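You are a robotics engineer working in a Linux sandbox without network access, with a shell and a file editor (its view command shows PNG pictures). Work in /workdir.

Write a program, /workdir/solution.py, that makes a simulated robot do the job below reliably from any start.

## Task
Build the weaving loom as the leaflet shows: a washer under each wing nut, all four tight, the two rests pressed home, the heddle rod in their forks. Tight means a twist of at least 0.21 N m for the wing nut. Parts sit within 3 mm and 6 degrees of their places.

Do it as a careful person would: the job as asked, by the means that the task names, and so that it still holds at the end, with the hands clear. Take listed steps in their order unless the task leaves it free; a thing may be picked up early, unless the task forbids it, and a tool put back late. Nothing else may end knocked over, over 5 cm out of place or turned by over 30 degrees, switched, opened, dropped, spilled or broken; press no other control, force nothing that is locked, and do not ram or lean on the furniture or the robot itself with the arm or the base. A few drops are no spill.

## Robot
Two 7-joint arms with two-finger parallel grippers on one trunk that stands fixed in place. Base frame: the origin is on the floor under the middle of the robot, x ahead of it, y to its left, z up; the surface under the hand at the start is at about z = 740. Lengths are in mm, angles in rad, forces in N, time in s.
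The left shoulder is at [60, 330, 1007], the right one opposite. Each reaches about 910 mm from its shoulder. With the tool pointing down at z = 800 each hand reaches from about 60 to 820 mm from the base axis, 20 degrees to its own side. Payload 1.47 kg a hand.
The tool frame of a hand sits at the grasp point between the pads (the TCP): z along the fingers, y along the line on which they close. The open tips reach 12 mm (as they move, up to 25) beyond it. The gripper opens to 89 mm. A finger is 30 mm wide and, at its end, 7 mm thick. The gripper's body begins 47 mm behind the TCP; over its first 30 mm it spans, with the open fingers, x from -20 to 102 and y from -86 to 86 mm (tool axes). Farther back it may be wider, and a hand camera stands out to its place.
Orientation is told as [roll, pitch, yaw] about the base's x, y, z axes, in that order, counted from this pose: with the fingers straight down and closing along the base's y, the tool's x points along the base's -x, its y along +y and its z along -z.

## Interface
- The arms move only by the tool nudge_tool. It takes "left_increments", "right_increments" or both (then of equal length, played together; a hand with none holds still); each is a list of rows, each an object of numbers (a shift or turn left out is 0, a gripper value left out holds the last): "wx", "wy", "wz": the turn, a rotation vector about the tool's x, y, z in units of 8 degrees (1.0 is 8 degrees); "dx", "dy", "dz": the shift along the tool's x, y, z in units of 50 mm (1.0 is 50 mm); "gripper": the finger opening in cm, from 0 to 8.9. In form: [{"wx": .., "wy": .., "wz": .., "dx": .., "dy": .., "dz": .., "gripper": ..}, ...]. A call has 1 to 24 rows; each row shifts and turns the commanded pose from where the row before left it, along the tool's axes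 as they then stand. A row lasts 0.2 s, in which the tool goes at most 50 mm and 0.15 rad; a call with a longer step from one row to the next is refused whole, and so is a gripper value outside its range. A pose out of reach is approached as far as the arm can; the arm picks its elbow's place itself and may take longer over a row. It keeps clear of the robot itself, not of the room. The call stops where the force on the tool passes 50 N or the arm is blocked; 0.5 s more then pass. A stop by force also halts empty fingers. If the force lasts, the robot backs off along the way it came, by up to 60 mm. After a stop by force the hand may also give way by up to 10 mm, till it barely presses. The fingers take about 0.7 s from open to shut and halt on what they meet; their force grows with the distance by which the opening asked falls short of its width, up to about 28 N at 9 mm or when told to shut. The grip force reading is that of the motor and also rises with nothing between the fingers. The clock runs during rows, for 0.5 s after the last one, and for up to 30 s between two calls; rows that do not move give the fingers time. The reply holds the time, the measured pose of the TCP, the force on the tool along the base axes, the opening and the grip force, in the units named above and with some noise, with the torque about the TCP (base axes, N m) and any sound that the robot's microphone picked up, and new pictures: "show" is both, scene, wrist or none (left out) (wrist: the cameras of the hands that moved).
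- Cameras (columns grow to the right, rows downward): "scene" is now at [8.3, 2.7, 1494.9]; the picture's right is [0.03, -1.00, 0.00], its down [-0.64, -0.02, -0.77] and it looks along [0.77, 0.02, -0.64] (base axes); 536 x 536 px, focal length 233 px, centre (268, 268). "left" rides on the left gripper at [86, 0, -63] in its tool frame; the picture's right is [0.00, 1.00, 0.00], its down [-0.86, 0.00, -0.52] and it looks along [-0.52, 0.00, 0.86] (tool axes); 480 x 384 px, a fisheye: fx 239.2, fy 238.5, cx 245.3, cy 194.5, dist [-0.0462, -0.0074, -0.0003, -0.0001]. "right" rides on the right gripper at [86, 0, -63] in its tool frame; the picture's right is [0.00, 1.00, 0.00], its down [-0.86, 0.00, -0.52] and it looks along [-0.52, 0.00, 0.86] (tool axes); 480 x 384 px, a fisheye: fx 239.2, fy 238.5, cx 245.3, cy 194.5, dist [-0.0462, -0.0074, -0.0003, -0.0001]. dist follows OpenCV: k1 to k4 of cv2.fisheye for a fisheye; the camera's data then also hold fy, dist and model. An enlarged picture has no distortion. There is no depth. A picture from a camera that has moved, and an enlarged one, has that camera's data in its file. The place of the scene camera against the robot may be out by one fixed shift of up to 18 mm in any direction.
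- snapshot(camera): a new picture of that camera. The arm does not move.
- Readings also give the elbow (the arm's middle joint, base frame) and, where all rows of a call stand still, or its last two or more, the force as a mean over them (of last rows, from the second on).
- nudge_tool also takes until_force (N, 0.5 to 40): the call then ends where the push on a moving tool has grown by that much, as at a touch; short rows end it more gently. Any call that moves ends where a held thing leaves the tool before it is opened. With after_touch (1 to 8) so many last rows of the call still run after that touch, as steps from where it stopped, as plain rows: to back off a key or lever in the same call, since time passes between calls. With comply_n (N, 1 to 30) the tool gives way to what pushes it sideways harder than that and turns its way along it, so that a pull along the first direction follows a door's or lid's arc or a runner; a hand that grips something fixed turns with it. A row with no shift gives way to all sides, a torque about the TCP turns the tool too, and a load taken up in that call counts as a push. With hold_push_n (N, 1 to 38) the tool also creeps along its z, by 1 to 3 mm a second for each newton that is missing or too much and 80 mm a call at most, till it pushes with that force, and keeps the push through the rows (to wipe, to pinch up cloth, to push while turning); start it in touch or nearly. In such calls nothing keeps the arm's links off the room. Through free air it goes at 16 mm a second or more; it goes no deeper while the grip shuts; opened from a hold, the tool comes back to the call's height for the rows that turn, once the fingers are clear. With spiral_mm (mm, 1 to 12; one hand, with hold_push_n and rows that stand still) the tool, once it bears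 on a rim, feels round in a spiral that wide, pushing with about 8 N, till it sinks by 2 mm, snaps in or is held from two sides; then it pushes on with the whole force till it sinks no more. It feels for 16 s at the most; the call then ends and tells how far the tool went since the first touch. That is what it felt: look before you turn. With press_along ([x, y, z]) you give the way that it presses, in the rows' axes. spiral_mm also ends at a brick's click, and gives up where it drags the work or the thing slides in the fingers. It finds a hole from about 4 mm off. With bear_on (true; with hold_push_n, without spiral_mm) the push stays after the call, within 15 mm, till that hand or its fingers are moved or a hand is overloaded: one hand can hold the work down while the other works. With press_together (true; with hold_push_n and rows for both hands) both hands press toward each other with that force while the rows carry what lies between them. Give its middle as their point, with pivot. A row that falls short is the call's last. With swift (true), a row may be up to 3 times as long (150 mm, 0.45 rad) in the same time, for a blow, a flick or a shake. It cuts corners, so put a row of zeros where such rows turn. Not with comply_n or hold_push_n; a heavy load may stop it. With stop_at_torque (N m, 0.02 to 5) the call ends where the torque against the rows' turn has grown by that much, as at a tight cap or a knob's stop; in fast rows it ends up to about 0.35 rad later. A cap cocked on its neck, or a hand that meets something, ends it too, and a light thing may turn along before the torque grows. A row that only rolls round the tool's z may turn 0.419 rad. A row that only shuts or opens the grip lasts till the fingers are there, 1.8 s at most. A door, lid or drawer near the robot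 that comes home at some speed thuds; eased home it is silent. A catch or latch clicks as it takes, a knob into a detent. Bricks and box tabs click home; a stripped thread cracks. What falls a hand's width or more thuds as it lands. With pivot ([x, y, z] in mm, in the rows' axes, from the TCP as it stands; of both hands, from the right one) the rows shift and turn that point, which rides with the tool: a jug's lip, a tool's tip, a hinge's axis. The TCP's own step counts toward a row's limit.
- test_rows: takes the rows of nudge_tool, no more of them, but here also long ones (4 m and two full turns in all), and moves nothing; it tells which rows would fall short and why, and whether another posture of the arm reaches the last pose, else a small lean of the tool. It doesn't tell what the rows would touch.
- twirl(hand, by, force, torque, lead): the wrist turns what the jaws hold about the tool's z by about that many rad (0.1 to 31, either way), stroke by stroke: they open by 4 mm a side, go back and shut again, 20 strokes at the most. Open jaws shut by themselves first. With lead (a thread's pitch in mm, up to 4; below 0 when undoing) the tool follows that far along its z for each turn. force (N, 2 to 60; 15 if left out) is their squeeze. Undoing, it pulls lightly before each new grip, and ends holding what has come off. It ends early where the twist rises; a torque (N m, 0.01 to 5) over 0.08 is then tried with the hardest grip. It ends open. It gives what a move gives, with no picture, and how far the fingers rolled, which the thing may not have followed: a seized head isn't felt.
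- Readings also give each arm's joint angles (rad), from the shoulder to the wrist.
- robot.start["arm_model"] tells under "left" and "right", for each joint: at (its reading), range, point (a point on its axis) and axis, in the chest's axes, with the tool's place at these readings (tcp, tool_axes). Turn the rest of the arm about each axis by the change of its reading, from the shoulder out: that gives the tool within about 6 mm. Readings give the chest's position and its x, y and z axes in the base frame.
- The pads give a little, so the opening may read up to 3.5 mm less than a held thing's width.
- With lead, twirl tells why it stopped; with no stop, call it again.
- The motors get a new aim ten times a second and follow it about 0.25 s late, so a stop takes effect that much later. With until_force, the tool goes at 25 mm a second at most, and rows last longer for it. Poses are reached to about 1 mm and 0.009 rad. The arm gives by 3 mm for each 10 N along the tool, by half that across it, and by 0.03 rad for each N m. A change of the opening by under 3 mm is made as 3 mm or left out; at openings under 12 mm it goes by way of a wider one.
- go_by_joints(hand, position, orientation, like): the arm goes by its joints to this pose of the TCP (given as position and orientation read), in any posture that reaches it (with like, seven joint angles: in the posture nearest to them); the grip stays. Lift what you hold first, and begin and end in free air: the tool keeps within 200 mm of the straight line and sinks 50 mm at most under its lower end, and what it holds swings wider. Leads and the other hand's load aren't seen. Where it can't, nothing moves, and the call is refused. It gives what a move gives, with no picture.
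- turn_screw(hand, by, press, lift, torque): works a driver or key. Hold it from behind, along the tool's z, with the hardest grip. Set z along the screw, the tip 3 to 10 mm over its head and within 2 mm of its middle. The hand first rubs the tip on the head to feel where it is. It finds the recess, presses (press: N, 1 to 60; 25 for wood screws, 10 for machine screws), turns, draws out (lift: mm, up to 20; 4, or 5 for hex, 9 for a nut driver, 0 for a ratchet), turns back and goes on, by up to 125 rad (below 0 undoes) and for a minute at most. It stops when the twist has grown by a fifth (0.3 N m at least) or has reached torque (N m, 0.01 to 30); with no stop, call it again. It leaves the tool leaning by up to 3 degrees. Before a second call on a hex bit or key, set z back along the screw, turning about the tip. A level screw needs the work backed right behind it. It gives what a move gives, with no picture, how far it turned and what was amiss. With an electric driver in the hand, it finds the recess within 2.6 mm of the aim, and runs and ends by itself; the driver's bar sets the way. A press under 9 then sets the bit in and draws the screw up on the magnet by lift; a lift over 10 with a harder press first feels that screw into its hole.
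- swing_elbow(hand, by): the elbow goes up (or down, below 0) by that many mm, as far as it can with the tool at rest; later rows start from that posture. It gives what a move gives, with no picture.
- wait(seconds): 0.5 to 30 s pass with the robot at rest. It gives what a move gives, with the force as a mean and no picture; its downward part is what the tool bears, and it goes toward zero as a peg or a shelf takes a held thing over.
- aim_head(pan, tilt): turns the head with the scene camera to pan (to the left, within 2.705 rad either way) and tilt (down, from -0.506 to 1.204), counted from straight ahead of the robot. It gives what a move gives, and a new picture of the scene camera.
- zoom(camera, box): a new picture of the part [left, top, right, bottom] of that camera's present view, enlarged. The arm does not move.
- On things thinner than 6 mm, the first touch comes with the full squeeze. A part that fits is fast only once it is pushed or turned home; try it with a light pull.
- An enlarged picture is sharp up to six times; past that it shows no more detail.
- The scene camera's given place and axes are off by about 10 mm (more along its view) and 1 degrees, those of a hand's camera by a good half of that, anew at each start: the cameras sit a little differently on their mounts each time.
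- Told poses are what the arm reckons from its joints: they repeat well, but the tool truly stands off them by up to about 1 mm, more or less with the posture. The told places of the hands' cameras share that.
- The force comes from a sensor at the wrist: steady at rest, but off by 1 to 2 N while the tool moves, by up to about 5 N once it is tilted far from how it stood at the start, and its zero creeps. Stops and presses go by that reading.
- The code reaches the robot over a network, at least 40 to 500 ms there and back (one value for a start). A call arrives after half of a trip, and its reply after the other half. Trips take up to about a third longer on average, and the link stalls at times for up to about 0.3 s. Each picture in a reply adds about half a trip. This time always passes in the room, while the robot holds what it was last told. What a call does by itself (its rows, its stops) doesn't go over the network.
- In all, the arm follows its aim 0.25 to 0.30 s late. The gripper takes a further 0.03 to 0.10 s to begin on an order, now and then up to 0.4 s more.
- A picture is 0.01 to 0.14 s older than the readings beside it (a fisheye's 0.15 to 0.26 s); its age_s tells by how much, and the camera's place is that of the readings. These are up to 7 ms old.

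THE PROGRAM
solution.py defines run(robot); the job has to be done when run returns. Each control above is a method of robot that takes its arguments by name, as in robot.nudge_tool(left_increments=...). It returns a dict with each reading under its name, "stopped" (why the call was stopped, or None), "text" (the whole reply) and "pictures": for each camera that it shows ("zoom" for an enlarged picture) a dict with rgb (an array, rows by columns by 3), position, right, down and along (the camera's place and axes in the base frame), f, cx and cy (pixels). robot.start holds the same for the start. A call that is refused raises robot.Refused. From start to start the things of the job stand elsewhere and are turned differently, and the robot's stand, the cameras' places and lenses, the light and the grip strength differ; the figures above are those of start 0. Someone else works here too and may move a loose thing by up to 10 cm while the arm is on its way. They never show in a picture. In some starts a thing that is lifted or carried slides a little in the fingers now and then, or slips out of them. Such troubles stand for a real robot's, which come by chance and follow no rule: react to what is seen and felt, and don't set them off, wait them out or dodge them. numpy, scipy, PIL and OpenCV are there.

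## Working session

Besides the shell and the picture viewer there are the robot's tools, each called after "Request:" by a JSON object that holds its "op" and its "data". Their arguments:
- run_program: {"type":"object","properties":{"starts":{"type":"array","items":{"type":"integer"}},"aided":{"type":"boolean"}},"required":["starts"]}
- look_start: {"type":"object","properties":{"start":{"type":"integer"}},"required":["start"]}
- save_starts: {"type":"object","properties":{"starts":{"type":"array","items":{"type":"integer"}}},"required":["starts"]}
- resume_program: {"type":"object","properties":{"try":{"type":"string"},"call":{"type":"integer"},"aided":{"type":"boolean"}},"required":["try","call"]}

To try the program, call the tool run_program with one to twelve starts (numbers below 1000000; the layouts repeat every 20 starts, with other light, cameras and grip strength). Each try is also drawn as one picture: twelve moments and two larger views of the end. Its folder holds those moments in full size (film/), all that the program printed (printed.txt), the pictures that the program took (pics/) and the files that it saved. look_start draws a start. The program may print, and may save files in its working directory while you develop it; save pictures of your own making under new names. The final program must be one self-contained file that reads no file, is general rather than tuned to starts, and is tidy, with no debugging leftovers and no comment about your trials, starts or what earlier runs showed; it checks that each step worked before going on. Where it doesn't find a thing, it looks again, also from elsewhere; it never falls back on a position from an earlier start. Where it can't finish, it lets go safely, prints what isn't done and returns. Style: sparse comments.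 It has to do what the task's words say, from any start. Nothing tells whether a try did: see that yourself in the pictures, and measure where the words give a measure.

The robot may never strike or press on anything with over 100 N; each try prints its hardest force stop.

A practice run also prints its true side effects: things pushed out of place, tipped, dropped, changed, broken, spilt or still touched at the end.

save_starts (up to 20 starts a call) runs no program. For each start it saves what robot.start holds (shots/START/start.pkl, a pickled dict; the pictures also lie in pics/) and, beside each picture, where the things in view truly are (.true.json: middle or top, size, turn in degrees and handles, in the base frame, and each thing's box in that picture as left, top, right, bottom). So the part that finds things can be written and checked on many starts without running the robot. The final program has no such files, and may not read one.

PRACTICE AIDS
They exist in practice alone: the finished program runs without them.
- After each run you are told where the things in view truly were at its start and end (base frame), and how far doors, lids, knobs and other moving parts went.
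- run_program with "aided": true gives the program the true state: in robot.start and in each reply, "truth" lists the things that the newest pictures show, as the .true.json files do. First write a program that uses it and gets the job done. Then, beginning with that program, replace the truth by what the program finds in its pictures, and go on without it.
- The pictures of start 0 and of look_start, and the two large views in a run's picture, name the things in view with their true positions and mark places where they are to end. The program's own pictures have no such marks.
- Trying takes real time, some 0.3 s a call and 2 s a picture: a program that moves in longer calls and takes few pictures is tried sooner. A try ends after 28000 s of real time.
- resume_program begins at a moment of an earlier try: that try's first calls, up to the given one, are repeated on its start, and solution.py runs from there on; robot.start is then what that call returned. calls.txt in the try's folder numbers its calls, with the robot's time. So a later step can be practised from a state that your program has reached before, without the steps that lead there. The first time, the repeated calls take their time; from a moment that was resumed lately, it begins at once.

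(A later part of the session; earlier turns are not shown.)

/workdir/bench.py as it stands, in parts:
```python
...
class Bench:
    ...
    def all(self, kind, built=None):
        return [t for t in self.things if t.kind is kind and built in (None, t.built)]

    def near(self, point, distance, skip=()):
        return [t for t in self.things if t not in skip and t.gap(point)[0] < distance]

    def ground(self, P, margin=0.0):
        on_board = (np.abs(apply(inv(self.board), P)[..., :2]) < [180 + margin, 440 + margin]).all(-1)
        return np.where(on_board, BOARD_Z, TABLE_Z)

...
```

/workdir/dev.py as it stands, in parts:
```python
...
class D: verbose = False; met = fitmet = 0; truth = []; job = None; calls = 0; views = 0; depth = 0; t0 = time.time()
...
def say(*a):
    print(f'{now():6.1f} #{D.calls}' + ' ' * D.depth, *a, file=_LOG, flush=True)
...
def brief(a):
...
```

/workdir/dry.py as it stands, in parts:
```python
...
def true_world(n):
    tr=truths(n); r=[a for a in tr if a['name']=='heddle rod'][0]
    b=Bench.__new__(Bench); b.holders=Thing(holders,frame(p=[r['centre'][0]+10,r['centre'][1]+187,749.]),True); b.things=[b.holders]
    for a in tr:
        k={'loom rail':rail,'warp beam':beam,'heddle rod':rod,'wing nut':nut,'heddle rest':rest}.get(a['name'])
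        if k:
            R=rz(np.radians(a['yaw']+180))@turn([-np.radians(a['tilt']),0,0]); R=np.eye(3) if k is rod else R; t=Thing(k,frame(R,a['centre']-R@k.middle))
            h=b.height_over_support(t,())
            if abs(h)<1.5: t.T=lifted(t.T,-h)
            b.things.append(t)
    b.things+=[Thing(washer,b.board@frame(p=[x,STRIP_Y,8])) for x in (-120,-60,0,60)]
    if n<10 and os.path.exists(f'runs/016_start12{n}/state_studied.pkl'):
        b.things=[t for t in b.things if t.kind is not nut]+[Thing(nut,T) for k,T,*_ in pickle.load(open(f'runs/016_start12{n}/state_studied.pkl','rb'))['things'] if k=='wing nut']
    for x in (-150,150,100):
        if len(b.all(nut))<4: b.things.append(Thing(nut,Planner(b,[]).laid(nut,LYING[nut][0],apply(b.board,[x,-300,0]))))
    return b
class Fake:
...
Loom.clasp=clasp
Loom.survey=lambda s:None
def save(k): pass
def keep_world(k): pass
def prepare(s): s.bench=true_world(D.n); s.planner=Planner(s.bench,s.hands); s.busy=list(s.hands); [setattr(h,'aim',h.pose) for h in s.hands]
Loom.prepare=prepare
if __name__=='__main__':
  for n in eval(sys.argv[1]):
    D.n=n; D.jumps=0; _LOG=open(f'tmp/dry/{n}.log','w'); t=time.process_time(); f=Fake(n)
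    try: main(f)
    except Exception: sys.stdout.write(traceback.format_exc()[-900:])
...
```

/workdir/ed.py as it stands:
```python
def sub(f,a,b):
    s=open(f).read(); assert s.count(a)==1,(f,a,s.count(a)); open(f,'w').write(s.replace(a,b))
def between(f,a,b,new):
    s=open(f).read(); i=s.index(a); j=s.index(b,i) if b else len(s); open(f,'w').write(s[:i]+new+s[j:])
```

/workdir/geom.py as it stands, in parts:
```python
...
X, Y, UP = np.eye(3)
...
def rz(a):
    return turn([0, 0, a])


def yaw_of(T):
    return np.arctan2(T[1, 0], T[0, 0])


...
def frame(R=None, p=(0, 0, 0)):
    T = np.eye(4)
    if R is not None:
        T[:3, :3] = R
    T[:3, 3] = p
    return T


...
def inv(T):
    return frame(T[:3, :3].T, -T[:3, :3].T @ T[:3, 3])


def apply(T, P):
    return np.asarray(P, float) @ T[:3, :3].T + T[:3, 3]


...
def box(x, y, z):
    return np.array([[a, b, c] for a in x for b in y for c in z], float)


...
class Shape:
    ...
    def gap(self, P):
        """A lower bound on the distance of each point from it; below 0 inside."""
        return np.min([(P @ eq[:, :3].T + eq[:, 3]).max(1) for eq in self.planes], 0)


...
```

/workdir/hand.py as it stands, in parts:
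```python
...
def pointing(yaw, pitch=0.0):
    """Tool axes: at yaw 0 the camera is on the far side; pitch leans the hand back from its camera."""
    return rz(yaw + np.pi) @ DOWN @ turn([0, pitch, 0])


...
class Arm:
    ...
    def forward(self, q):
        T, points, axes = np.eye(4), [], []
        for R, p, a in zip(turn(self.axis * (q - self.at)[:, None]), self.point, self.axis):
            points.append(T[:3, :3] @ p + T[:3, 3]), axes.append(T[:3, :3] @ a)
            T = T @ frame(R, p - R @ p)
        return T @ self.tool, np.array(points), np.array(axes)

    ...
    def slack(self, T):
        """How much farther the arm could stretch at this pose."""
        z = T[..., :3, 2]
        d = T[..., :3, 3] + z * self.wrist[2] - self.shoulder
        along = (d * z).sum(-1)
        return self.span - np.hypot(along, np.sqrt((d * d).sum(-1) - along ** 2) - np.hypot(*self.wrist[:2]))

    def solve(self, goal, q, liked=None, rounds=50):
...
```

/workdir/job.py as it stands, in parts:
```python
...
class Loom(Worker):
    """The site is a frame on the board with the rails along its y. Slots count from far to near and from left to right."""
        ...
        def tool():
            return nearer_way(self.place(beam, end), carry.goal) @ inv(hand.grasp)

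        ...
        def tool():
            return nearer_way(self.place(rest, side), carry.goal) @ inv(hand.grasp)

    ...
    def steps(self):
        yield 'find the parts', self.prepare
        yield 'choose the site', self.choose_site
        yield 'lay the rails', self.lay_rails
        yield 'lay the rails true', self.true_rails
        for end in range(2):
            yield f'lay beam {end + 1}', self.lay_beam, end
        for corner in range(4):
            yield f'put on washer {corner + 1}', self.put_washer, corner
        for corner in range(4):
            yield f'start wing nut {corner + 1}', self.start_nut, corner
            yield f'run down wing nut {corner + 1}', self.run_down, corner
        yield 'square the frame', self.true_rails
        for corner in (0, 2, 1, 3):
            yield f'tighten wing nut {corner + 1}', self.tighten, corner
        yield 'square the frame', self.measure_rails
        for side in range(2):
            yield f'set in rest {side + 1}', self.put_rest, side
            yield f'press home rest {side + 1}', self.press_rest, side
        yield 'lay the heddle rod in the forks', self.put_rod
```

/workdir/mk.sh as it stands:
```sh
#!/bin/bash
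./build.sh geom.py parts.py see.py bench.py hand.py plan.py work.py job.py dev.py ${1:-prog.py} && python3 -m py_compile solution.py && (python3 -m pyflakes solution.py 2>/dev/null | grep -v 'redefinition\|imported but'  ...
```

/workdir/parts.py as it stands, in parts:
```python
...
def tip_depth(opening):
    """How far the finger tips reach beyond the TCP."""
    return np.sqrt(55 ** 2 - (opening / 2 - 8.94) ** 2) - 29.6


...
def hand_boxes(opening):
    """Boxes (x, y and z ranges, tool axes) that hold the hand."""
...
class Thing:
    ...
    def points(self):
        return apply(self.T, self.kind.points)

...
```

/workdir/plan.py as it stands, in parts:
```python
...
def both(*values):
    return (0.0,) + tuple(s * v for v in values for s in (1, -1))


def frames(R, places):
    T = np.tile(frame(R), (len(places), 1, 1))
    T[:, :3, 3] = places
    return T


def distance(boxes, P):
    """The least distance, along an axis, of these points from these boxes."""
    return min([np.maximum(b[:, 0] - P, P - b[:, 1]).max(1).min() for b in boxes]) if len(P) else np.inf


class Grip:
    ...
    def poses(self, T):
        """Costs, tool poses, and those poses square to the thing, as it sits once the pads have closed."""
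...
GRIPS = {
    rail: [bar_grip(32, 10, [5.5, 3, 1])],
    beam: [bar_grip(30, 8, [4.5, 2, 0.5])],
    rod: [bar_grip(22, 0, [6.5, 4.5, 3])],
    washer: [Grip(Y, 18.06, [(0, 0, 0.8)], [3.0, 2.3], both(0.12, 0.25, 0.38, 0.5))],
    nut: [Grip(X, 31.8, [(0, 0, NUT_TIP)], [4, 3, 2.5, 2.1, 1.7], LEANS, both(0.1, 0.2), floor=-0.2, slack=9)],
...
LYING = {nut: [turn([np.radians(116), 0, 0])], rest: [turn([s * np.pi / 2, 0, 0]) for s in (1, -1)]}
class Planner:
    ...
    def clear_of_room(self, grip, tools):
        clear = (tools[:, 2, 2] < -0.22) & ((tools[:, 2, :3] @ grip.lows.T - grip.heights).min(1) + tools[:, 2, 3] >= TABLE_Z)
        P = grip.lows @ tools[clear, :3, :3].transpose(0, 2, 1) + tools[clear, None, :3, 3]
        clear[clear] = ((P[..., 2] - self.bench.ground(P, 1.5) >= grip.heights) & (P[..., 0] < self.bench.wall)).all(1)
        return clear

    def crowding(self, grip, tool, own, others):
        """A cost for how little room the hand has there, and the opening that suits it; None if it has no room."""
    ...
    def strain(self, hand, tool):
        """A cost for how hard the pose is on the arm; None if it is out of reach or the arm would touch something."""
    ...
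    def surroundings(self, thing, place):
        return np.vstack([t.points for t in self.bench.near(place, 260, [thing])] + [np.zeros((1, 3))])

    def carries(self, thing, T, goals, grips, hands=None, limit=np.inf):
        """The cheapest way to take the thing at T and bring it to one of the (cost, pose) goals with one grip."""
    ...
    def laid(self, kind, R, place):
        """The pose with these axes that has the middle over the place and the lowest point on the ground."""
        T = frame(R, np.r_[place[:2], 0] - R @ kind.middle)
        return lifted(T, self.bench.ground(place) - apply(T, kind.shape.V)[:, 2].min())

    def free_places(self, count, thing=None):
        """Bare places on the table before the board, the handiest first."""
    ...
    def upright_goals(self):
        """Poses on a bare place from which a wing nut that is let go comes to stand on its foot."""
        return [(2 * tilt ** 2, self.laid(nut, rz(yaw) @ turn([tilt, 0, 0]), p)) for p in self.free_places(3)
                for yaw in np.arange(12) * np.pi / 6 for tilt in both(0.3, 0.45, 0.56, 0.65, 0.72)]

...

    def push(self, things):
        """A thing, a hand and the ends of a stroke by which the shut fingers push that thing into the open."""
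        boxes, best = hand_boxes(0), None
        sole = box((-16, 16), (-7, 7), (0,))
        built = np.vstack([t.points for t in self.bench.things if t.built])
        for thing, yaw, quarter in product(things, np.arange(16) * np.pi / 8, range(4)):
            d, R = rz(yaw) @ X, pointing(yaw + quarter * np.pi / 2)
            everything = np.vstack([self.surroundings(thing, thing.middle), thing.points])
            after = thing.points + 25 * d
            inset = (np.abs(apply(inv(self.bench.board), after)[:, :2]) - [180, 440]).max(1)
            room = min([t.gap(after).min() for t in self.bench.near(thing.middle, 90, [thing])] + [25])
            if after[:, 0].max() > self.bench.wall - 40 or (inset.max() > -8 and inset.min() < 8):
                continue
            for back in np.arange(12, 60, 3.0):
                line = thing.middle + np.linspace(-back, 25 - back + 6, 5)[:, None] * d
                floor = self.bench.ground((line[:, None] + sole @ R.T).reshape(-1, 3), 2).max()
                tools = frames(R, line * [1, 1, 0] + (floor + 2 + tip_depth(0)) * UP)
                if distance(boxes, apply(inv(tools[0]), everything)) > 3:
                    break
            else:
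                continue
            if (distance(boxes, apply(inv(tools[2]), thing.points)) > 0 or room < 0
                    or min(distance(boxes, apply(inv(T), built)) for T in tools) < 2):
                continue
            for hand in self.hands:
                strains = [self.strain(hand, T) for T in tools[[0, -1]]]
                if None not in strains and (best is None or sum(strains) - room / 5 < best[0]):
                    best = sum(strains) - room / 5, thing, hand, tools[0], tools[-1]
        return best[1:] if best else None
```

```bash
cd /workdir && cat > t_d.py <<'E'
exec(open('dry.py').read().split("if __name__")[0])
for n in eval(sys.argv[1]):
  D.n=n; j=D.job=Loom(Fake(n)); j.prepare(); P=j.planner
  goals=P.upright_goals(); poses=np.array([g[1] for g in goals])
  for th in j.bench.all(nut):
    c=P.carries(th,th.T,goals,GRIPS[nut])
    if c is None or c.cost>4:
        g=GRIPS[nut][0]; n0=n1=n2=n3=0
        for costs,tools,sq in g.poses(th.T):
            for k in np.flatnonzero(P.clear_of_room(g,tools)):
                n0+=1
                if P.crowding(g,tools[k],th.points[::3],P.surroundings(th,th.middle)):
                    n1+=1
                    if any(P.strain(h,tools[k]) is not None for h in j.hands):
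                        n2+=1
                        n3+=P.clear_of_room(g,poses@inv(th.T)@sq[k]).any()
        sys.stdout.write(f"{n} {brief(th)} board {apply(inv(j.bench.board),th.middle).round()} roll {np.degrees(np.arcsin(th.T[2,0])):.0f} c {brief(c)} room {n0} uncrowded {n1} reach {n2} end {n3} near {[(t.kind.name,round(t.gap(th.points).min(),1)) for t in j.bench.near(th.middle,40,[th])]}\n")
E
python3 t_d.py "range(20)"
```

```text
0 <wing nut [ 683.8 -234.9  758. ] yaw -54.3 tilt 116.3> board [   1. -350.    5.] roll 1 c None room 72 uncrowded 0 reach 0 end 0 near [('holders', np.float64(8.6)), ('wing nut', np.float64(17.0))]
0 <wing nut [ 738.5 -186.4  757.9] yaw 5.5 tilt 115.8> board [  49. -299.    5.] roll 0 c <[ 738. -179.  754.] right c5.1 w32+5 p0/r0->p75 [371.  25. 745.]> room 72 uncrowded 45 reach 38 end 2 near [('rest', np.float64(19.7)), ('wing nut', np.float64(28.5))]
0 <wing nut [ 626.9 -324.6  755.2] yaw 175.3 tilt 146.2> board [ -62. -449.   -1.] roll -0 c None room 168 uncrowded 149 reach 103 end 0 near []
1 <wing nut [ 587.  -204.1  758. ] yaw -41.4 tilt 116.1> board [ -47. -368.    5.] roll 0 c None room 70 uncrowded 0 reach 0 end 0 near [('holders', np.float64(9.4))]
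1 <wing nut [ 537.2 -172.   758.9] yaw -20.5 tilt 112.3> board [ -99. -334.    7.] roll -9 c <[ 540. -164.  756.] left c4.1 w32+9 p0/r-3->p71 [361. -85. 745.]> room 222 uncrowded 215 reach 212 end 22 near [('holders', np.float64(25.7)), ('wing nut', np.float64(21.4)), ('wing nut', np.float64(18.7))]
2 <wing nut [ 639.8 -243.6  757.9] yaw -108.6 tilt 116.0> board [   8. -416.    5.] roll -0 c None room 71 uncrowded 0 reach 0 end 0 near [('holders', np.float64(2.8))]
2 <wing nut [ 506.6 -230.3  756.1] yaw 164.3 tilt 98.0> board [-134. -409.    6.] roll -12 c <[ 505. -239.  755.] right c4.0 w32+9 p0/r-1->p66 [402.  24. 744.]> room 160 uncrowded 89 reach 87 end 33 near [('holders', np.float64(0.5)), ('rest', np.float64(23.4))]
3 <wing nut [ 734.9 -263.   757.9] yaw 61.7 tilt 115.9> board [  39. -429.    5.] roll 0 c None room 433 uncrowded 0 reach 0 end 0 near [('holders', np.float64(13.5)), ('rest', np.float64(7.4))]
3 <wing nut [ 621.3 -300.3  747.1] yaw 15.8 tilt 97.3> board [ -70. -462.   -3.] roll 11 c <[ 619. -292.  746.] right c5.0 w32+9 p-25/r1->p34 [449.  17. 744.]> room 141 uncrowded 140 reach 128 end 21 near []
3 <wing nut [ 786.4 -126.9  758. ] yaw 41.7 tilt 116.3> board [  92. -291.    5.] roll -0 c <[ 781. -121.  754.] left c4.6 w32+9 p52/r0->p-24 [454.  14. 745.]> room 53 uncrowded 48 reach 12 end 4 near []
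4 <wing nut [ 502.1 -267.1  757.9] yaw -49.0 tilt 116.0> board [-131. -432.    5.] roll 0 c <[ 508. -262.  754.] right c7.6 w32+5 p52/r4->p-23 [407.  15. 745.]> room 413 uncrowded 258 reach 239 end 5 near [('holders', np.float64(16.6)), ('wing nut', np.float64(21.9))]
5 <wing nut [ 751.  -245.5  757.9] yaw -61.8 tilt 116.0> board [  69. -362.    5.] roll 0 c None room 53 uncrowded 0 reach 0 end 0 near [('holders', np.float64(26.6)), ('rest', np.float64(23.1)), ('rest', np.float64(8.5))]
5 <wing nut [ 671.1 -302.   756.3] yaw -15.9 tilt 100.0> board [ -16. -414.    6.] roll -11 c <[ 673. -294.  755.] right c5.3 w32+9 p34/r7->p-25 [457. -35. 745.]> room 184 uncrowded 79 reach 78 end 4 near [('holders', np.float64(3.5))]
5 <wing nut [ 627.3 -231.2  758.9] yaw 3.2 tilt 116.4> board [ -62. -343.    6.] roll 4 c <[ 627. -223.  755.] right c4.5 w32+9 p0/r-2->p75 [411. -75. 745.]> room 148 uncrowded 131 reach 125 end 20 near [('holders', np.float64(16.6))]
6 <wing nut [ 749.7 -215.5  757.9] yaw 101.0 tilt 116.0> board [ 103. -287.    5.] roll 0 c <[ 742. -217.  754.] right c4.6 w32+9 p52/r0->p-23 [367. -35. 745.]> room 36 uncrowded 32 reach 18 end 4 near [('holders', np.float64(22.1)), ('wing nut', np.float64(23.4))]
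7 <wing nut [ 736.8 -189.4  758. ] yaw 54.4 tilt 116.3> board [  91. -355.    5.] roll 0 c <[ 730. -185.  754.] left c4.6 w32+9 p52/r-0->p-24 [404. -36. 745.]> room 41 uncrowded 41 reach 39 end 11 near [('wing nut', np.float64(24.8))]
7 <wing nut [ 713.  -231.9  757.9] yaw 94.2 tilt 116.0> board [  66. -402.    5.] roll 1 c None room 54 uncrowded 40 reach 32 end 4 near [('holders', np.float64(25.7)), ('wing nut', np.float64(24.5))]
7 <wing nut [ 671.7 -278.7  747.3] yaw 80.6 tilt 88.9> board [  24. -447.   -2.] roll 24 c None room 0 uncrowded 0 reach 0 end 0 near [('rest', np.float64(26.5)), ('wing nut', np.float64(24.8))]
8 <wing nut [ 607.3 -377.7  758. ] yaw 171.4 tilt 116.1> board [ -33. -405.    5.] roll -0 c None room 70 uncrowded 19 reach 14 end 4 near [('holders', np.float64(2.5))]
8 <wing nut [ 688.1 -330.4  756.1] yaw -73.4 tilt 98.3> board [  57. -348.    6.] roll 2 c <[ 696. -328.  755.] right c4.0 w32+5 p0/r2->p66 [368. -82. 744.]> room 238 uncrowded 53 reach 47 end 14 near [('holders', np.float64(17.9)), ('rest', np.float64(18.8)), ('rest', np.float64(16.5)), ('wing nut', np.float64(20.1))]
8 <wing nut [ 513.1 -437.   747.2] yaw 38.9 tilt 89.6> board [-131. -450.   -2.] roll 21 c <[ 508. -430.  747.] right c5.8 w32+9 p-32/r12->p23 [400. -82. 744.]> room 8 uncrowded 8 reach 7 end 5 near []
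8 <wing nut [ 738.8 -348.4  758. ] yaw -23.9 tilt 116.2> board [ 103. -361.    5.] roll 0 c None room 53 uncrowded 44 reach 40 end 4 near [('rest', np.float64(26.4)), ('wing nut', np.float64(18.4))]
9 <wing nut [ 784.  -224.8  756.3] yaw -144.6 tilt 99.2> board [ 100. -302.    6.] roll 0 c <[ 789. -232.  755.] right c4.3 w32+9 p17/r0->p75 [377. -85. 745.]> room 207 uncrowded 187 reach 79 end 11 near []
9 <wing nut [ 646.2 -285.   758. ] yaw 179.5 tilt 116.1> board [ -43. -363.    5.] roll -0 c None room 70 uncrowded 4 reach 4 end 0 near [('holders', np.float64(5.9)), ('rest', np.float64(28.8))]
9 <wing nut [ 655.  -212.5  757.9] yaw 120.6 tilt 116.0> board [ -41. -286.    5.] roll -1 c <[ 648. -216.  754.] right c4.1 w32+9 p0/r-1->p75 [377. -85. 745.]> room 62 uncrowded 53 reach 43 end 7 near [('holders', np.float64(24.4)), ('washer', np.float64(21.4))]
9 <wing nut [ 690.2 -353.5  758.5] yaw -16.4 tilt 116.4> board [   4. -416.    6.] roll 3 c None room 80 uncrowded 11 reach 6 end 0 near [('holders', np.float64(5.0))]
10 <wing nut [ 599.9 -121.7  757.9] yaw -115.0 tilt 116.0> board [ -82. -295.    5.] roll 0 c None room 72 uncrowded 52 reach 45 end 0 near [('wing nut', np.float64(11.6))]
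10 <wing nut [ 645.7 -212.9  757.9] yaw -68.0 tilt 116.0> board [ -36. -380.    5.] roll 0 c None room 72 uncrowded 0 reach 0 end 0 near [('holders', np.float64(1.8)), ('wing nut', np.float64(30.8))]
11 <wing nut [ 626.2 -368.1  758.4] yaw -79.0 tilt 137.0> board [ -57. -437.    3.] roll 0 c None room 140 uncrowded 140 reach 128 end 0 near [('holders', np.float64(21.9))]
11 <wing nut [ 640.5 -293.2  757.9] yaw -176.0 tilt 116.0> board [ -48. -371.    5.] roll 0 c None room 72 uncrowded 0 reach 0 end 0 near [('holders', np.float64(10.9)), ('rest', np.float64(12.0))]
13 <wing nut [ 500.8 -192.4  757.9] yaw 87.0 tilt 116.0> board [-146. -362.    5.] roll 0 c <[ 493. -192.  754.] left c4.2 w32+9 p0/r0->p75 [401. -35. 745.]> room 72 uncrowded 38 reach 38 end 12 near [('holders', np.float64(4.7)), ('wing nut', np.float64(16.5))]
14 <wing nut [ 575.4 -332.4  757.9] yaw 18.0 tilt 116.0> board [ -66. -295.    5.] roll 0 c <[ 573. -325.  754.] left c4.6 w32+9 p52/r0->p-23 [364. -36. 745.]> room 72 uncrowded 60 reach 60 end 8 near []
14 <wing nut [ 684.5 -329.4  757.9] yaw 56.0 tilt 116.0> board [  39. -295.    5.] roll 0 c <[ 678. -325.  754.] right c4.8 w32+9 p52/r0->p-23 [367. -35. 745.]> room 64 uncrowded 59 reach 49 end 9 near []
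14 <wing nut [ 489.  -322.2  757.9] yaw 0.0 tilt 116.0> board [-150. -300.    5.] roll 0 c <[ 489. -330.  754.] right c4.9 w32+9 p52/r0->p-23 [361. -25. 745.]> room 72 uncrowded 68 reach 65 end 8 near []
14 <wing nut [ 789.  -322.2  757.9] yaw 0.0 tilt 116.0> board [ 150. -300.    5.] roll 0 c None room 0 uncrowded 0 reach 0 end 0 near []
15 <wing nut [ 536.3 -258.9  758. ] yaw -149.0 tilt 125.0> board [ -99. -435.    4.] roll 0 c None room 224 uncrowded 216 reach 204 end 6 near [('holders', np.float64(24.8))]
15 <wing nut [ 706.6 -110.2  757.9] yaw -177.0 tilt 116.0> board [  68. -288.    5.] roll 0 c <[ 707. -118.  754.] right c4.6 w32+9 p60/r0->p-24 [406. -34. 744.]> room 72 uncrowded 60 reach 60 end 8 near [('holders', np.float64(27.3)), ('wing nut', np.float64(24.0)), ('washer', np.float64(23.7))]
15 <wing nut [ 684.7 -168.7  757.9] yaw 160.0 tilt 116.0> board [  43. -346.    5.] roll 0 c <[ 682. -176.  754.] right c4.8 w32+9 p52/r0->p-23 [407. -35. 745.]> room 72 uncrowded 58 reach 46 end 4 near [('holders', np.float64(18.0))]
16 <wing nut [ 605.2 -288.2  757.9] yaw -151.0 tilt 116.0> board [ -30. -315.    5.] roll 0 c <[ 609. -295.  754.] right c5.8 w32+5 p52/r0->p-23 [407. -85. 745.]> room 72 uncrowded 63 reach 60 end 6 near []
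16 <wing nut [ 664.2 -408.2  757.9] yaw -96.0 tilt 116.0> board [  33. -429.    5.] roll 0 c <[ 672. -409.  754.] right c5.0 w32+9 p-9/r-11->p66 [369. -83. 745.]> room 567 uncrowded 370 reach 279 end 37 near [('holders', np.float64(14.5)), ('wing nut', np.float64(28.4))]
16 <wing nut [ 746.2 -271.1  757.9] yaw 24.0 tilt 116.0> board [ 104. -284.    5.] roll 0 c <[ 743. -264.  754.] right c4.7 w32+9 p52/r0->p-23 [407. -85. 745.]> room 54 uncrowded 47 reach 43 end 8 near [('holders', np.float64(24.7))]
17 <wing nut [ 547.3 -255.9  757.9] yaw -28.0 tilt 116.0> board [ -88. -319.    5.] roll 0 c <[ 551. -249.  754.] right c4.7 w32+9 p52/r0->p-23 [407. -35. 745.]> room 72 uncrowded 65 reach 64 end 8 near []
17 <wing nut [ 741.  -239.2  757.9] yaw -173.0 tilt 116.0> board [ 103. -317.    5.] roll 0 c None room 71 uncrowded 70 reach 54 end 4 near [('wing nut', np.float64(24.3)), ('wing nut', np.float64(16.4))]
17 <wing nut [ 736.9 -299.1  757.9] yaw 39.0 tilt 116.0> board [  93. -363.    5.] roll 0 c <[ 732. -293.  754.] right c5.9 w32+5 p52/r0->p-23 [407. -35. 745.]> room 54 uncrowded 40 reach 36 end 4 near [('wing nut', np.float64(19.8))]
18 <wing nut [ 540.5 -220.1  756.1] yaw 156.0 tilt 98.0> board [-152. -348.    6.] roll 0 c <[ 537. -228.  755.] right c4.7 w32+5 p-34/r0->p22 [449. -83. 745.]> room 340 uncrowded 192 reach 190 end 45 near [('holders', np.float64(10.5)), ('wing nut', np.float64(29.8))]
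18 <wing nut [ 741.2 -177.8  757.9] yaw -29.0 tilt 116.0> board [  56. -291.    5.] roll 0 c <[ 745. -171.  754.] right c4.1 w32+9 p0/r0->p75 [377. -85. 745.]> room 71 uncrowded 58 reach 38 end 4 near [('rest', np.float64(21.8)), ('washer', np.float64(25.1))]
19 <wing nut [ 690.8 -348.8  757.9] yaw 132.0 tilt 116.0> board [  -4. -424.    5.] roll 0 c <[ 685. -354.  754.] right c5.2 w32+5 p0/r0->p75 [377. -35. 745.]> room 206 uncrowded 52 reach 32 end 7 near [('holders', np.float64(13.5)), ('rest', np.float64(10.3))]
```

```bash
cd /workdir && python3 - <<'E'
s=open('plan.py').read()
i=s.index('    def push(self, things):')
s=s[:i]+'''    def slides(self, thing):
        """Cost, direction and length of the slides that would bring the thing into the open."""
        points, others = thing.points[::3], self.bench.near(thing.middle, 110, [thing])
        for yaw, length in product(np.arange(16) * np.pi / 8, (20, 40)):
            d = rz(yaw) @ X
            gaps = [min([t.gap(points + s * d).min() for t in others] + [25]) for s in np.linspace(0, length, 6)]
            after = points + length * d
            outside = (np.abs(apply(inv(self.bench.board), after)[:, :2]) - [180, 440]).max(1)
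            if min(gaps) > min(gaps[0], 1) - 1.5 and after[:, 0].max() < self.bench.wall - 40 and (outside.max() < -5 or outside.min() > 8):
                yield length / 40 + d[0] / 3 - gaps[-1] / 5, d, length

    def push(self, things):
        """A thing, a hand and the ends of a stroke by which the shut fingers push that thing into the open."""
        boxes, sole, best = hand_boxes(0), box((-16, 16), (-7, 7), (0,)), None
        slides = sorted(((*slide, thing) for thing in things for slide in self.slides(thing)), key=lambda s: s[0])
        for (cost, d, length, thing), quarter, aside in product(slides, range(4), both(5, 10)):
            cost += abs(aside) / (20, 10)[quarter % 2 == 0] + 0.3 * (quarter % 2 == 0)
            if best and cost > best[0] - 0.3:
                continue
            R = pointing(np.arctan2(d[1], d[0]) + quarter * np.pi / 2)
            line = thing.middle + aside * np.cross(UP, d) + np.arange(-70, length + 1, 2.0)[:, None] * d
            floor = self.bench.ground((line[15:, None] + sole @ R.T).reshape(-1, 3), 2).max()
            tools = frames(R, line * [1, 1, 0] + (floor + 1.5 + tip_depth(0)) * UP)
            touch = next((k for k, T in enumerate(tools) if distance(boxes, apply(inv(T), thing.points[::3])) < 0), 0)
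            stroke, others = tools[touch - 3:touch + length // 2 + 1], self.surroundings(thing, thing.middle)
            if touch < 3 or min(distance(boxes, apply(inv(T), others)) for T in stroke[::4]) < 2:
                continue
            for hand in self.hands:
                strains = [self.strain(hand, T) for T in stroke[[0, -1]]]
                if None not in strains and (best is None or cost + max(strains) < best[0]):
                    best = cost + max(strains), thing, hand, stroke[0], stroke[-1]
        return best[1:] if best else None
'''
open('plan.py','w').write(s)
from ed import *
sub('job.py',"""        for corner in range(4):
            yield f'put on washer""","""        for corner in (0, 2, 1, 3):
            yield f'put on washer""")
sub('dry.py',"Loom.survey=lambda s:None","""Loom.survey=lambda s:None
_pf=Loom.push_free
def push_free(s,things):
    old=[t.T for t in things]; _pf(s,things)
    for t,T in zip(things,old):
        if t.T is not T:
            say('pushed',brief(t),(t.T-T)[:2,3].round())
            if t.kind in LYING: t.T=s.planner.laid(t.kind,rz(yaw_of(t.T))@LYING[t.kind][0],t.middle)
Loom.push_free=push_free""")
sub('dry.py',"for x in (-150,150,100):","for x in (-150,105,50):")
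E
./mk.sh; (timeout 560 python3 dry.py "[10,0,1,2,3,4,5,6,7,8]" > tmp/dA.txt 2>&1 & timeout 560 python3 dry.py "[9,11,12,13,14,15,16,17,18,19]" > tmp/dB.txt 2>&1; wait); cat tmp/dA.txt tmp/dB.txt; grep -h pushed tmp/dry/*.log | cut -c1-150
```

```text
10: t 1187 cpu 31 jumps 86 clasp:22 push_free:1
0: t 1240 cpu 33 jumps 98 clasp:23 push_free:1 out of reach:6
1: t 1152 cpu 20 jumps 92 clasp:20 push_free:1 out of reach:1failed to start wing nut 4
2: t 1205 cpu 169 jumps 97 clasp:15 push_free:25 PRINT:5 out of reach:1
3: t 1228 cpu 38 jumps 95 clasp:21 push_free:4
4: t 1161 cpu 20 jumps 89 clasp:21 out of reach:1
5: t 1164 cpu 26 jumps 85 clasp:21 push_free:1 out of reach:6
6: t 1066 cpu 20 jumps 82 clasp:21 out of reach:20
7: t 1162 cpu 21 jumps 87 clasp:20 push_free:1 out of reach:1
8: t 1073 cpu 20 jumps 84 clasp:21 out of reach:19failed to start wing nut 4
9: t 1919 cpu 62 jumps 130 clasp:59 PRINT:7 out of reach:20failed to start wing nut 4
11: t 694 cpu 133 jumps 57 clasp:15 push_free:8 PRINT:5 out of reach:20
12: t 1057 cpu 19 jumps 97 clasp:20 ARM NEAR:2 out of reach:23
13: t 1154 cpu 28 jumps 91 clasp:21 out of reach:1
14: t 1079 cpu 24 jumps 94 clasp:21 out of reach:35
15: t 1146 cpu 20 jumps 91 clasp:21 out of reach:11
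16: t 1072 cpu 24 jumps 89 clasp:21 ARM NEAR:2 out of reach:26
17: t 1032 cpu 17 jumps 91 clasp:20 out of reach:23
18: t 1145 cpu 22 jumps 85 clasp:21 out of reach:1
19: t 1057 cpu 32 jumps 91 clasp:21 out of reach:25 755.4 #0 pushed <wing nut [ 717.8 -220.8  758. ] yaw -54.3 tilt 116.3> [34. 14.]
 724.2 #0 pushed <wing nut [ 587.  -167.3  758. ] yaw -41.4 tilt 116.1> [ 0. 37.]
 709.6 #0 pushed <wing nut [ 645.8 -176.1  757.9] yaw -68.0 tilt 116.0> [ 0. 37.]
 639.3 #0 pushed <wing nut [ 625.8 -307.9  757.9] yaw -176.0 tilt 116.0> [-15. -15.]
 659.7 #0 pushed <wing nut [ 634.8 -304.3  757.9] yaw -176.0 tilt 116.0> [ 8. 19.]
 681.6 #0 pushed <wing nut [ 620.1 -289.6  757.9] yaw -176.0 tilt 116.0> [-15.  15.]
 722.0 #0 pushed <wing nut [ 619.  -243.6  757.9] yaw -108.6 tilt 116.0> [-21.   0.]
 744.5 #0 pushed <wing nut [ 613.  -248.5  757.9] yaw -108.6 tilt 116.0> [-21.   0.]
 765.6 #0 pushed <wing nut [ 605.1 -229.3  757.9] yaw -108.6 tilt 116.0> [-8. 19.]
 786.7 #0 pushed <wing nut [ 613.1 -248.5  757.9] yaw -108.6 tilt 116.0> [  8. -19.]
 810.2 #0 pushed <wing nut [ 605.1 -229.3  757.9] yaw -108.6 tilt 116.0> [-8. 19.]
 834.1 #0 pushed <wing nut [ 613.1 -248.5  757.9] yaw -108.6 tilt 116.0> [  8. -19.]
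 855.7 #0 pushed <wing nut [ 613.1 -227.7  757.9] yaw -108.6 tilt 116.0> [ 0. 21.]
 877.0 #0 pushed <wing nut [ 613.1 -248.5  757.9] yaw -108.6 tilt 116.0> [  0. -21.]
 899.9 #0 pushed <wing nut [ 605.2 -229.3  757.9] yaw -108.6 tilt 116.0> [-8. 19.]
 922.8 #0 pushed <wing nut [ 605.2 -250.1  757.9] yaw -108.6 tilt 116.0> [  0. -21.]
 947.5 #0 pushed <wing nut [ 597.2 -230.9  757.9] yaw -108.6 tilt 116.0> [-8. 19.]
 968.1 #0 pushed <wing nut [ 605.2 -250.1  757.9] yaw -108.6 tilt 116.0> [  8. -19.]
 988.9 #0 pushed <wing nut [ 597.3 -230.9  757.9] yaw -108.6 tilt 116.0> [-8. 19.]
1012.3 #0 pushed <wing nut [ 605.2 -250.1  757.9] yaw -108.6 tilt 116.0> [  8. -19.]
1036.5 #0 pushed <wing nut [ 597.3 -230.9  757.9] yaw -108.6 tilt 116.0> [-8. 19.]
1059.4 #0 pushed <wing nut [ 605.2 -250.1  757.9] yaw -108.6 tilt 116.0> [  8. -19.]
1081.2 #0 pushed <wing nut [ 597.3 -230.8  757.9] yaw -108.6 tilt 116.0> [-8. 19.]
1103.4 #0 pushed <wing nut [ 605.3 -250.1  757.9] yaw -108.6 tilt 116.0> [  8. -19.]
1126.7 #0 pushed <wing nut [ 597.3 -230.9  757.9] yaw -108.6 tilt 116.0> [-8. 19.]
1148.3 #0 pushed <wing nut [ 605.3 -250.1  757.9] yaw -108.6 tilt 116.0> [  8. -19.]
1171.7 #0 pushed <wing nut [ 597.4 -230.9  757.9] yaw -108.6 tilt 116.0> [-8. 19.]
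1193.5 #0 pushed <wing nut [ 597.4 -251.7  757.9] yaw -108.6 tilt 116.0> [  0. -21.]
 674.8 #0 pushed <wing nut [ 715.7 -255.   757.9] yaw 61.7 tilt 115.9> [-19.   8.]
 698.4 #0 pushed <wing nut [ 682.7 -239.6  757.9] yaw 61.7 tilt 116.0> [-19.   8.]
 722.4 #0 pushed <wing nut [ 645.9 -239.6  757.9] yaw 61.7 tilt 116.0> [-37.   0.]
 745.8 #0 pushed <wing nut [ 631.2 -224.9  757.9] yaw 61.7 tilt 116.0> [-15.  15.]
 683.2 #0 pushed <wing nut [ 758.9 -226.3  757.9] yaw -61.8 tilt 116.0> [ 8. 19.]
 738.4 #0 pushed <wing nut [ 671.7 -299.5  747.3] yaw 80.6 tilt 88.9> [  0. -21.]
```

```bash
cd /workdir && grep -A40 'STEP 16' tmp/dry/9.log | grep 'first_carry\|inspect\|PRINT' | cut -c1-200; echo; grep -A60 'STEP 16' tmp/dry/11.log | grep 'first_carry\|inspect\|PRINT\|pushed' | cut -c1-200; for n in 0 5 6 8 12 14 15 16 17 19; do echo $n $(awk '/STEP/{s=$4} /out of reach/{c[s]++} END{for(k in c) printf "step%s:%d ",k,c[k]}' tmp/dry/$n.log); done; grep -h -m1 -B3 'out of reach' tmp/dry/{6,8,12,17}.log | cut -c1-170
```

```text
1155.1 #0 first_carry .. .. .. -> (<[ 646. -293.  754.] right c6.5 w32+5 p0/r-0->p0 [408.  26. 749.]> False) 0.6s
1161.8 #0 inspect v0 r <wing nut [ 646.2 -285.   758. ] yaw 179.5 tilt 116.1> d [ 0.  0.  0. -0.  0.  0.] met 0.00
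1182.6 #0  inspect v0 r <wing nut [408.5  25.6 748.2] yaw -135.0 tilt 116.0> d [ 0.  0.  0. -0.  0. -0.] met 0.00
1182.6 #0 first_carry .. .. .. -> (<[414.  20. 744.] right c5.1 w32+9 p9/r-0->p9 [366. -80. 749.]> False) 0.1s
1184.8 #0 inspect v0 r <wing nut [408.5  25.6 748.2] yaw -135.0 tilt 116.0> d [ 0.  0.  0. -0.  0. -0.] met 0.00
1206.2 #0  inspect v0 r <wing nut [366.2 -80.  748.2] yaw -90.0 tilt 116.0> d [ 0.  0.  0. -0.  0.  0.] met 0.00
1206.2 #0 first_carry .. .. .. -> (<[374. -80. 744.] right c5.1 w32+9 p9/r-0->p9 [408.  26. 749.]> False) 0.1s
1208.2 #0 inspect v0 r <wing nut [366.2 -80.  748.2] yaw -90.0 tilt 116.0> d [ 0.  0.  0. -0.  0.  0.] met 0.00
1229.6 #0  inspect v0 r <wing nut [408.6  25.6 748.2] yaw -135.0 tilt 116.0> d [ 0.  0.  0. -0.  0. -0.] met 0.00
1229.6 #0 first_carry .. .. .. -> (<[414.  20. 744.] right c5.1 w32+9 p9/r0->p9 [366. -80. 749.]> False) 0.1s
1231.6 #0 inspect v0 r <wing nut [408.6  25.6 748.2] yaw -135.0 tilt 116.0> d [ 0.  0.  0. -0.  0. -0.] met 0.00
1253.0 #0  inspect v0 r <wing nut [366.2 -80.  748.2] yaw -90.0 tilt 116.0> d [ 0.  0.  0. -0.  0. -0.] met 0.00

 622.7 #0 first_carry .. .. .. -> (None True) 1.0s
 639.3 #0 pushed <wing nut [ 625.8 -307.9  757.9] yaw -176.0 tilt 116.0> [-15. -15.]
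 646.5 #0 first_carry .. .. .. -> (None True) 1.1s
 659.7 #0 pushed <wing nut [ 634.8 -304.3  757.9] yaw -176.0 tilt 116.0> [ 8. 19.]
 666.4 #0 first_carry .. .. .. -> (None True) 1.3s
 681.6 #0 pushed <wing nut [ 620.1 -289.6  757.9] yaw -176.0 tilt 116.0> [-15.  15.]
 690.6 #0 first_carry .. .. .. -> (None True) 0.9s
 690.6 #0 PRINT there is no way to take a wing nut
 690.6 #0 first_carry .. .. .. -> (None True) 1.2s
 690.6 #0 PRINT there is no way to take a wing nut
 690.6 #0 first_carry .. .. .. -> (None True) 1.2s
 690.6 #0 PRINT there is no way to take a wing nut
 690.6 #0 first_carry .. .. .. -> (None True) 1.2s
 690.6 #0 PRINT there is no way to take a wing nut
 690.6 #0 first_carry .. .. .. -> (None True) 1.0s
 690.6 #0 PRINT there is no way to take a wing nut
0 step8:5 step9:1
5 step8:5 step9:1
6 step7:1 step9:1 step12:1 step13:6 step15:11
8 step7:1 step9:1 step12:1 step13:6 step14:2 step15:8
12 step7:1 step9:1 step12:1 step13:6 step15:6 step16:1 step17:6 step18:1
14 step6:5 step7:1 step9:1 step12:1 step13:8 step14:2 step15:10 step16:1 step17:6
15 step9:1 step16:2 step17:8
16 step7:1 step9:1 step12:1 step13:6 step14:2 step15:8 step16:1 step17:6
17 step7:1 step9:1 step12:1 step13:6 step15:6 step16:1 step17:6 step18:1
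19 step7:1 step9:1 step12:1 step13:8 step14:1 step15:6 step16:1 step17:6
 208.3 #0  lower -0.02 miss [0.06 0.03] F [0. 0. 0.] w 32.06
 209.9 #0  grip 9.1 18.06
 212.1 #0 regard v0 r w 18.06 [-0.1  0.  22.5] yaw -0.0 tilt 180.0 d [-0.  0. -0. -0. -0. -0.] met 0.00
 220.8 #0   ! nudge_tool None | out of reach [ 1.1  1.  -0.3  0.9  0.3  1.3  2.8] q 
--
 214.5 #0  lower -0.02 miss [0.07 0.02] F [0. 0. 0.] w 32.06
 216.1 #0  grip 9.1 18.06
 218.3 #0 regard v0 r w 18.06 [-0.1  0.  22.5] yaw -0.0 tilt 180.0 d [-0. -0. -0.  0. -0.  0.] met 0.00
 226.7 #0   ! nudge_tool None | out of reach [ 1.1  0.8 -0.4  1.2  0.3  1.1  2.8] q 
--
 224.7 #0  lower -0.02 miss [0.06 0.03] F [0. 0. 0.] w 32.06
 226.3 #0  grip 9.1 18.06
 228.5 #0 regard v0 r w 18.06 [-0.1  0.  22.5] yaw -0.0 tilt 180.0 d [ 0. -0.  0.  0.  0. -0.] met 0.00
 237.2 #0   ! nudge_tool None | out of reach [ 1.1  1.  -0.3  0.9  0.3  1.3  2.8] q 
--
 225.3 #0  lower -0.02 miss [0.06 0.03] F [0. 0. 0.] w 32.06
 226.9 #0  grip 9.1 18.06
 229.1 #0 regard v0 r w 18.06 [-0.1  0.  22.5] yaw -0.0 tilt 180.0 d [ 0. -0. -0.  0. -0.  0.] met 0.00
 237.8 #0   ! nudge_tool None | out of reach [ 1.1  1.  -0.3  0.9  0.3  1.3  2.8] q 
```

```bash
cd /workdir && cat > t_d.py <<'E'
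exec(open('dry.py').read().split("if __name__")[0])
D.n=6; f=Fake(6); j=D.job=Loom(f); j.prepare()
sys.stdout.write(str(j.hands[0].arm.range.T)+'\n'+str(j.hands[1].arm.range.T)+'\n')
h=j.hands[0]
q=np.array([1.1,1.,-.3,.9,.3,1.3,0]); T=h.arm.forward(q)[0]; 
T=frame(pointing(0),T[:3,3]); q=h.arm.solve(T,q); sys.stdout.write(f'{q} {T[:3,3]} slack {h.arm.slack(T)}\n')
for k in range(9):
    T=T@frame(rz(-0.41)); q2=h.arm.solve(T,q); sys.stdout.write(f'{q2}\n')
    if q2 is None: break
    q=q2
E
python3 t_d.py; grep -B8 -A3 -m1 'out of reach' tmp/dry/6.log | cut -c1-170;  grep -A14 'STEP 13' tmp/dry/6.log | cut -c1-170
```

```text
[[-3.05 -2.02 -3.05 -0.05 -3.05 -1.66 -3.05]
 [ 3.05  2.06  3.05  3.16  3.05  3.11  3.05]]
[[-3.05 -2.02 -3.05 -0.05 -3.05 -1.66 -3.05]
 [ 3.05  2.06  3.05  3.16  3.05  3.11  3.05]]
[ 1.2   0.99 -0.45  0.97  0.39  1.26  0.81] [ 451.32 -241.5   845.01] slack 26.50613998738254
[ 1.23  1.   -0.52  0.96  0.45  1.27  1.2 ]
[ 1.25  1.02 -0.58  0.96  0.51  1.29  1.59]
[ 1.28  1.03 -0.64  0.95  0.56  1.3   1.98]
[ 1.3   1.05 -0.69  0.95  0.61  1.31  2.37]
[ 1.32  1.07 -0.75  0.94  0.66  1.33  2.77]
None
 190.8 #0 lower -0.01 miss [ 0.07 -0.02] F [0. 0. 0.] w 18.06
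 194.4 #0 STEP 7 put on washer 3
 194.4 #0 first_carry .. .. .. -> (<[ 579. -175.  758.] right c0.8 w18+14 p0/r0->p0 [492. 217. 791.]> True) 1.4s
 204.1 #0 inspect v0 r <washer [ 578.3 -175.   756. ] yaw 0.0 tilt 0.0> d [-0.7 -0.  -1.   0.   0.   0. ] met 0.00
 204.1 #0 clasp <[ 578. -175.  757.] right c0.3 w18+14 p0/r0->p0 [492. 217. 791.]>
 208.3 #0  lower -0.02 miss [0.06 0.03] F [0. 0. 0.] w 32.06
 209.9 #0  grip 9.1 18.06
 212.1 #0 regard v0 r w 18.06 [-0.1  0.  22.5] yaw -0.0 tilt 180.0 d [-0.  0. -0. -0. -0. -0.] met 0.00
 220.8 #0   ! nudge_tool None | out of reach [ 1.1  1.  -0.3  0.9  0.3  1.3  2.8] q 
 220.8 #0 refit v-2 [0. 0. 0.] -0.0 met 0.00
 220.8 #0 regard v0 r w 18.06 [-0.1  0.  22.5] yaw -0.0 tilt 180.0 d [ 0. -0. -0.  0.  0. -0.] met 0.00
 224.2 #0 lower -0.01 miss [0.03 0.06] F [0. 0. 0.] w 18.06
 509.6 #0 STEP 13 run down wing nut 2
 509.6 #0 gauge v-1 4.39 met 0.00 <wing nut [676.1 -19.5 791. ] yaw 31.8 tilt 0.0>
 513.4 #0   ! nudge_tool None | out of reach [ 0.7  1.  -0.4  1.   0.4  1.2  2.9] q 
 513.4 #0    stop_at_torque=0.07 [676.08 -19.49 826.67] aim [0. 0. 0.] w 8.0 F [0. 0. 0.] M 0.0 J7 2.895708416274203
 515.0 #0 gauge v-1 3.39 met 0.00 <wing nut [676.1 -19.5 790. ] yaw -139.6 tilt 0.0>
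 517.6 #0   ! nudge_tool None | out of reach [ 0.7  1.  -0.4  1.   0.4  1.2  2.9] q 
 517.6 #0    stop_at_torque=0.07 [676.08 -19.49 826.67] aim [0. 0. 0.] w 8.0 F [0. 0. 0.] M 0.0 J7 2.895708416274203
 519.2 #0 gauge v-1 2.39 met 0.00 <wing nut [676.1 -19.5 789. ] yaw -139.6 tilt 0.0>
 523.0 #0   ! nudge_tool None | out of reach [ 0.7  1.  -0.4  1.   0.4  1.2  2.9] q 
 523.0 #0    stop_at_torque=0.07 [676.08 -19.49 824.67] aim [0. 0. 0.] w 8.0 F [0. 0. 0.] M 0.0 J7 2.8952074602935487
 525.6 #0   ! nudge_tool None | out of reach [ 0.7  1.  -0.4  1.   0.4  1.2  2.9] q 
 525.6 #0 gauge v-1 1.39 met 0.00 <wing nut [676.1 -19.5 788. ] yaw -139.6 tilt 0.0>
 526.6 #0   ! nudge_tool None | out of reach [ 0.7  1.  -0.4  1.   0.4  1.2  2.9] q 
 529.4 #0   ! nudge_tool torque | out of reach [ 0.7  1.  -0.4  1.   0.4  1.2  3. ] q 
 529.4 #0    stop_at_torque=0.07 [676.08 -19.47 824.71] aim [0. 0. 0.] w 8.0 F [0. 0. 0.] M 0.0 J7 2.98806503391343
```

```bash
cd /workdir && cat > t_d.py <<'E'
exec(open('dry.py').read().split("if __name__")[0])
D.n=9; f=Fake(9); j=D.job=Loom(f); j.prepare()
for h in j.hands: sys.stdout.write(f'{h.name} {h.arm.axis[6]@h.arm.tool[:3,2]}\n')
P=j.planner
th=j.bench.all(nut)[0]
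for place in ([408,26],[366,-80],[450,-100]):
  out=[]
  for a in range(8):
    th.T=P.laid(nut,rz(a*np.pi/4)@LYING[nut][0],np.array([*place,0.]))
    c=P.carries(th,th.T,P.upright_goals(),GRIPS[nut]); out.append(brief(c)[-50:])
  sys.stdout.write(f'{place} {[p.round() for p in P.free_places(3)]}\n'+'\n'.join(out)+'\n')
E
python3 t_d.py
```

```text
left -0.999999999998115
right 0.9999999999986483
[408, 26] [array([454., -80., 749.]), array([ 454., -130.,  749.]), array([ 414., -130.,  749.])]
None
None
None
None
None
None
None
None
[366, -80] [array([ 454., -130.,  749.]), array([454., 170., 749.]), array([414., 170., 749.])]
.] left c3.7 w32+9 p0/r0->p75 [ 449. -133.  745.]>
.] left c3.6 w32+9 p0/r0->p75 [ 449. -183.  745.]>
.] left c3.7 w32+9 p0/r0->p75 [ 449. -133.  745.]>
45.] right c3.6 w32+9 p0/r0->p75 [449. 173. 745.]>
45.] right c3.7 w32+9 p0/r0->p75 [449. 173. 745.]>
45.] right c3.7 w32+9 p0/r0->p75 [449. 173. 745.]>
.] left c3.7 w32+9 p0/r0->p75 [ 449. -183.  745.]>
.] left c3.7 w32+9 p0/r0->p75 [ 449. -133.  745.]>
[450, -100] [array([334., -80., 749.]), array([ 334., -130.,  749.]), array([454., 170., 749.])]
745.] left c3.7 w32+9 p0/r0->p75 [331. -85. 745.]>
45.] right c3.7 w32+9 p0/r0->p75 [449. 173. 745.]>
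45.] right c3.6 w32+9 p0/r0->p75 [449. 173. 745.]>
45.] right c3.6 w32+9 p0/r0->p75 [449. 173. 745.]>
45.] right c3.7 w32+9 p0/r0->p75 [449. 173. 745.]>
45.] right c3.7 w32+9 p0/r0->p75 [449. 173. 745.]>
745.] left c3.8 w32+9 p0/r0->p75 [331. -85. 745.]>
745.] left c3.7 w32+9 p0/r0->p75 [331. -85. 745.]>
```

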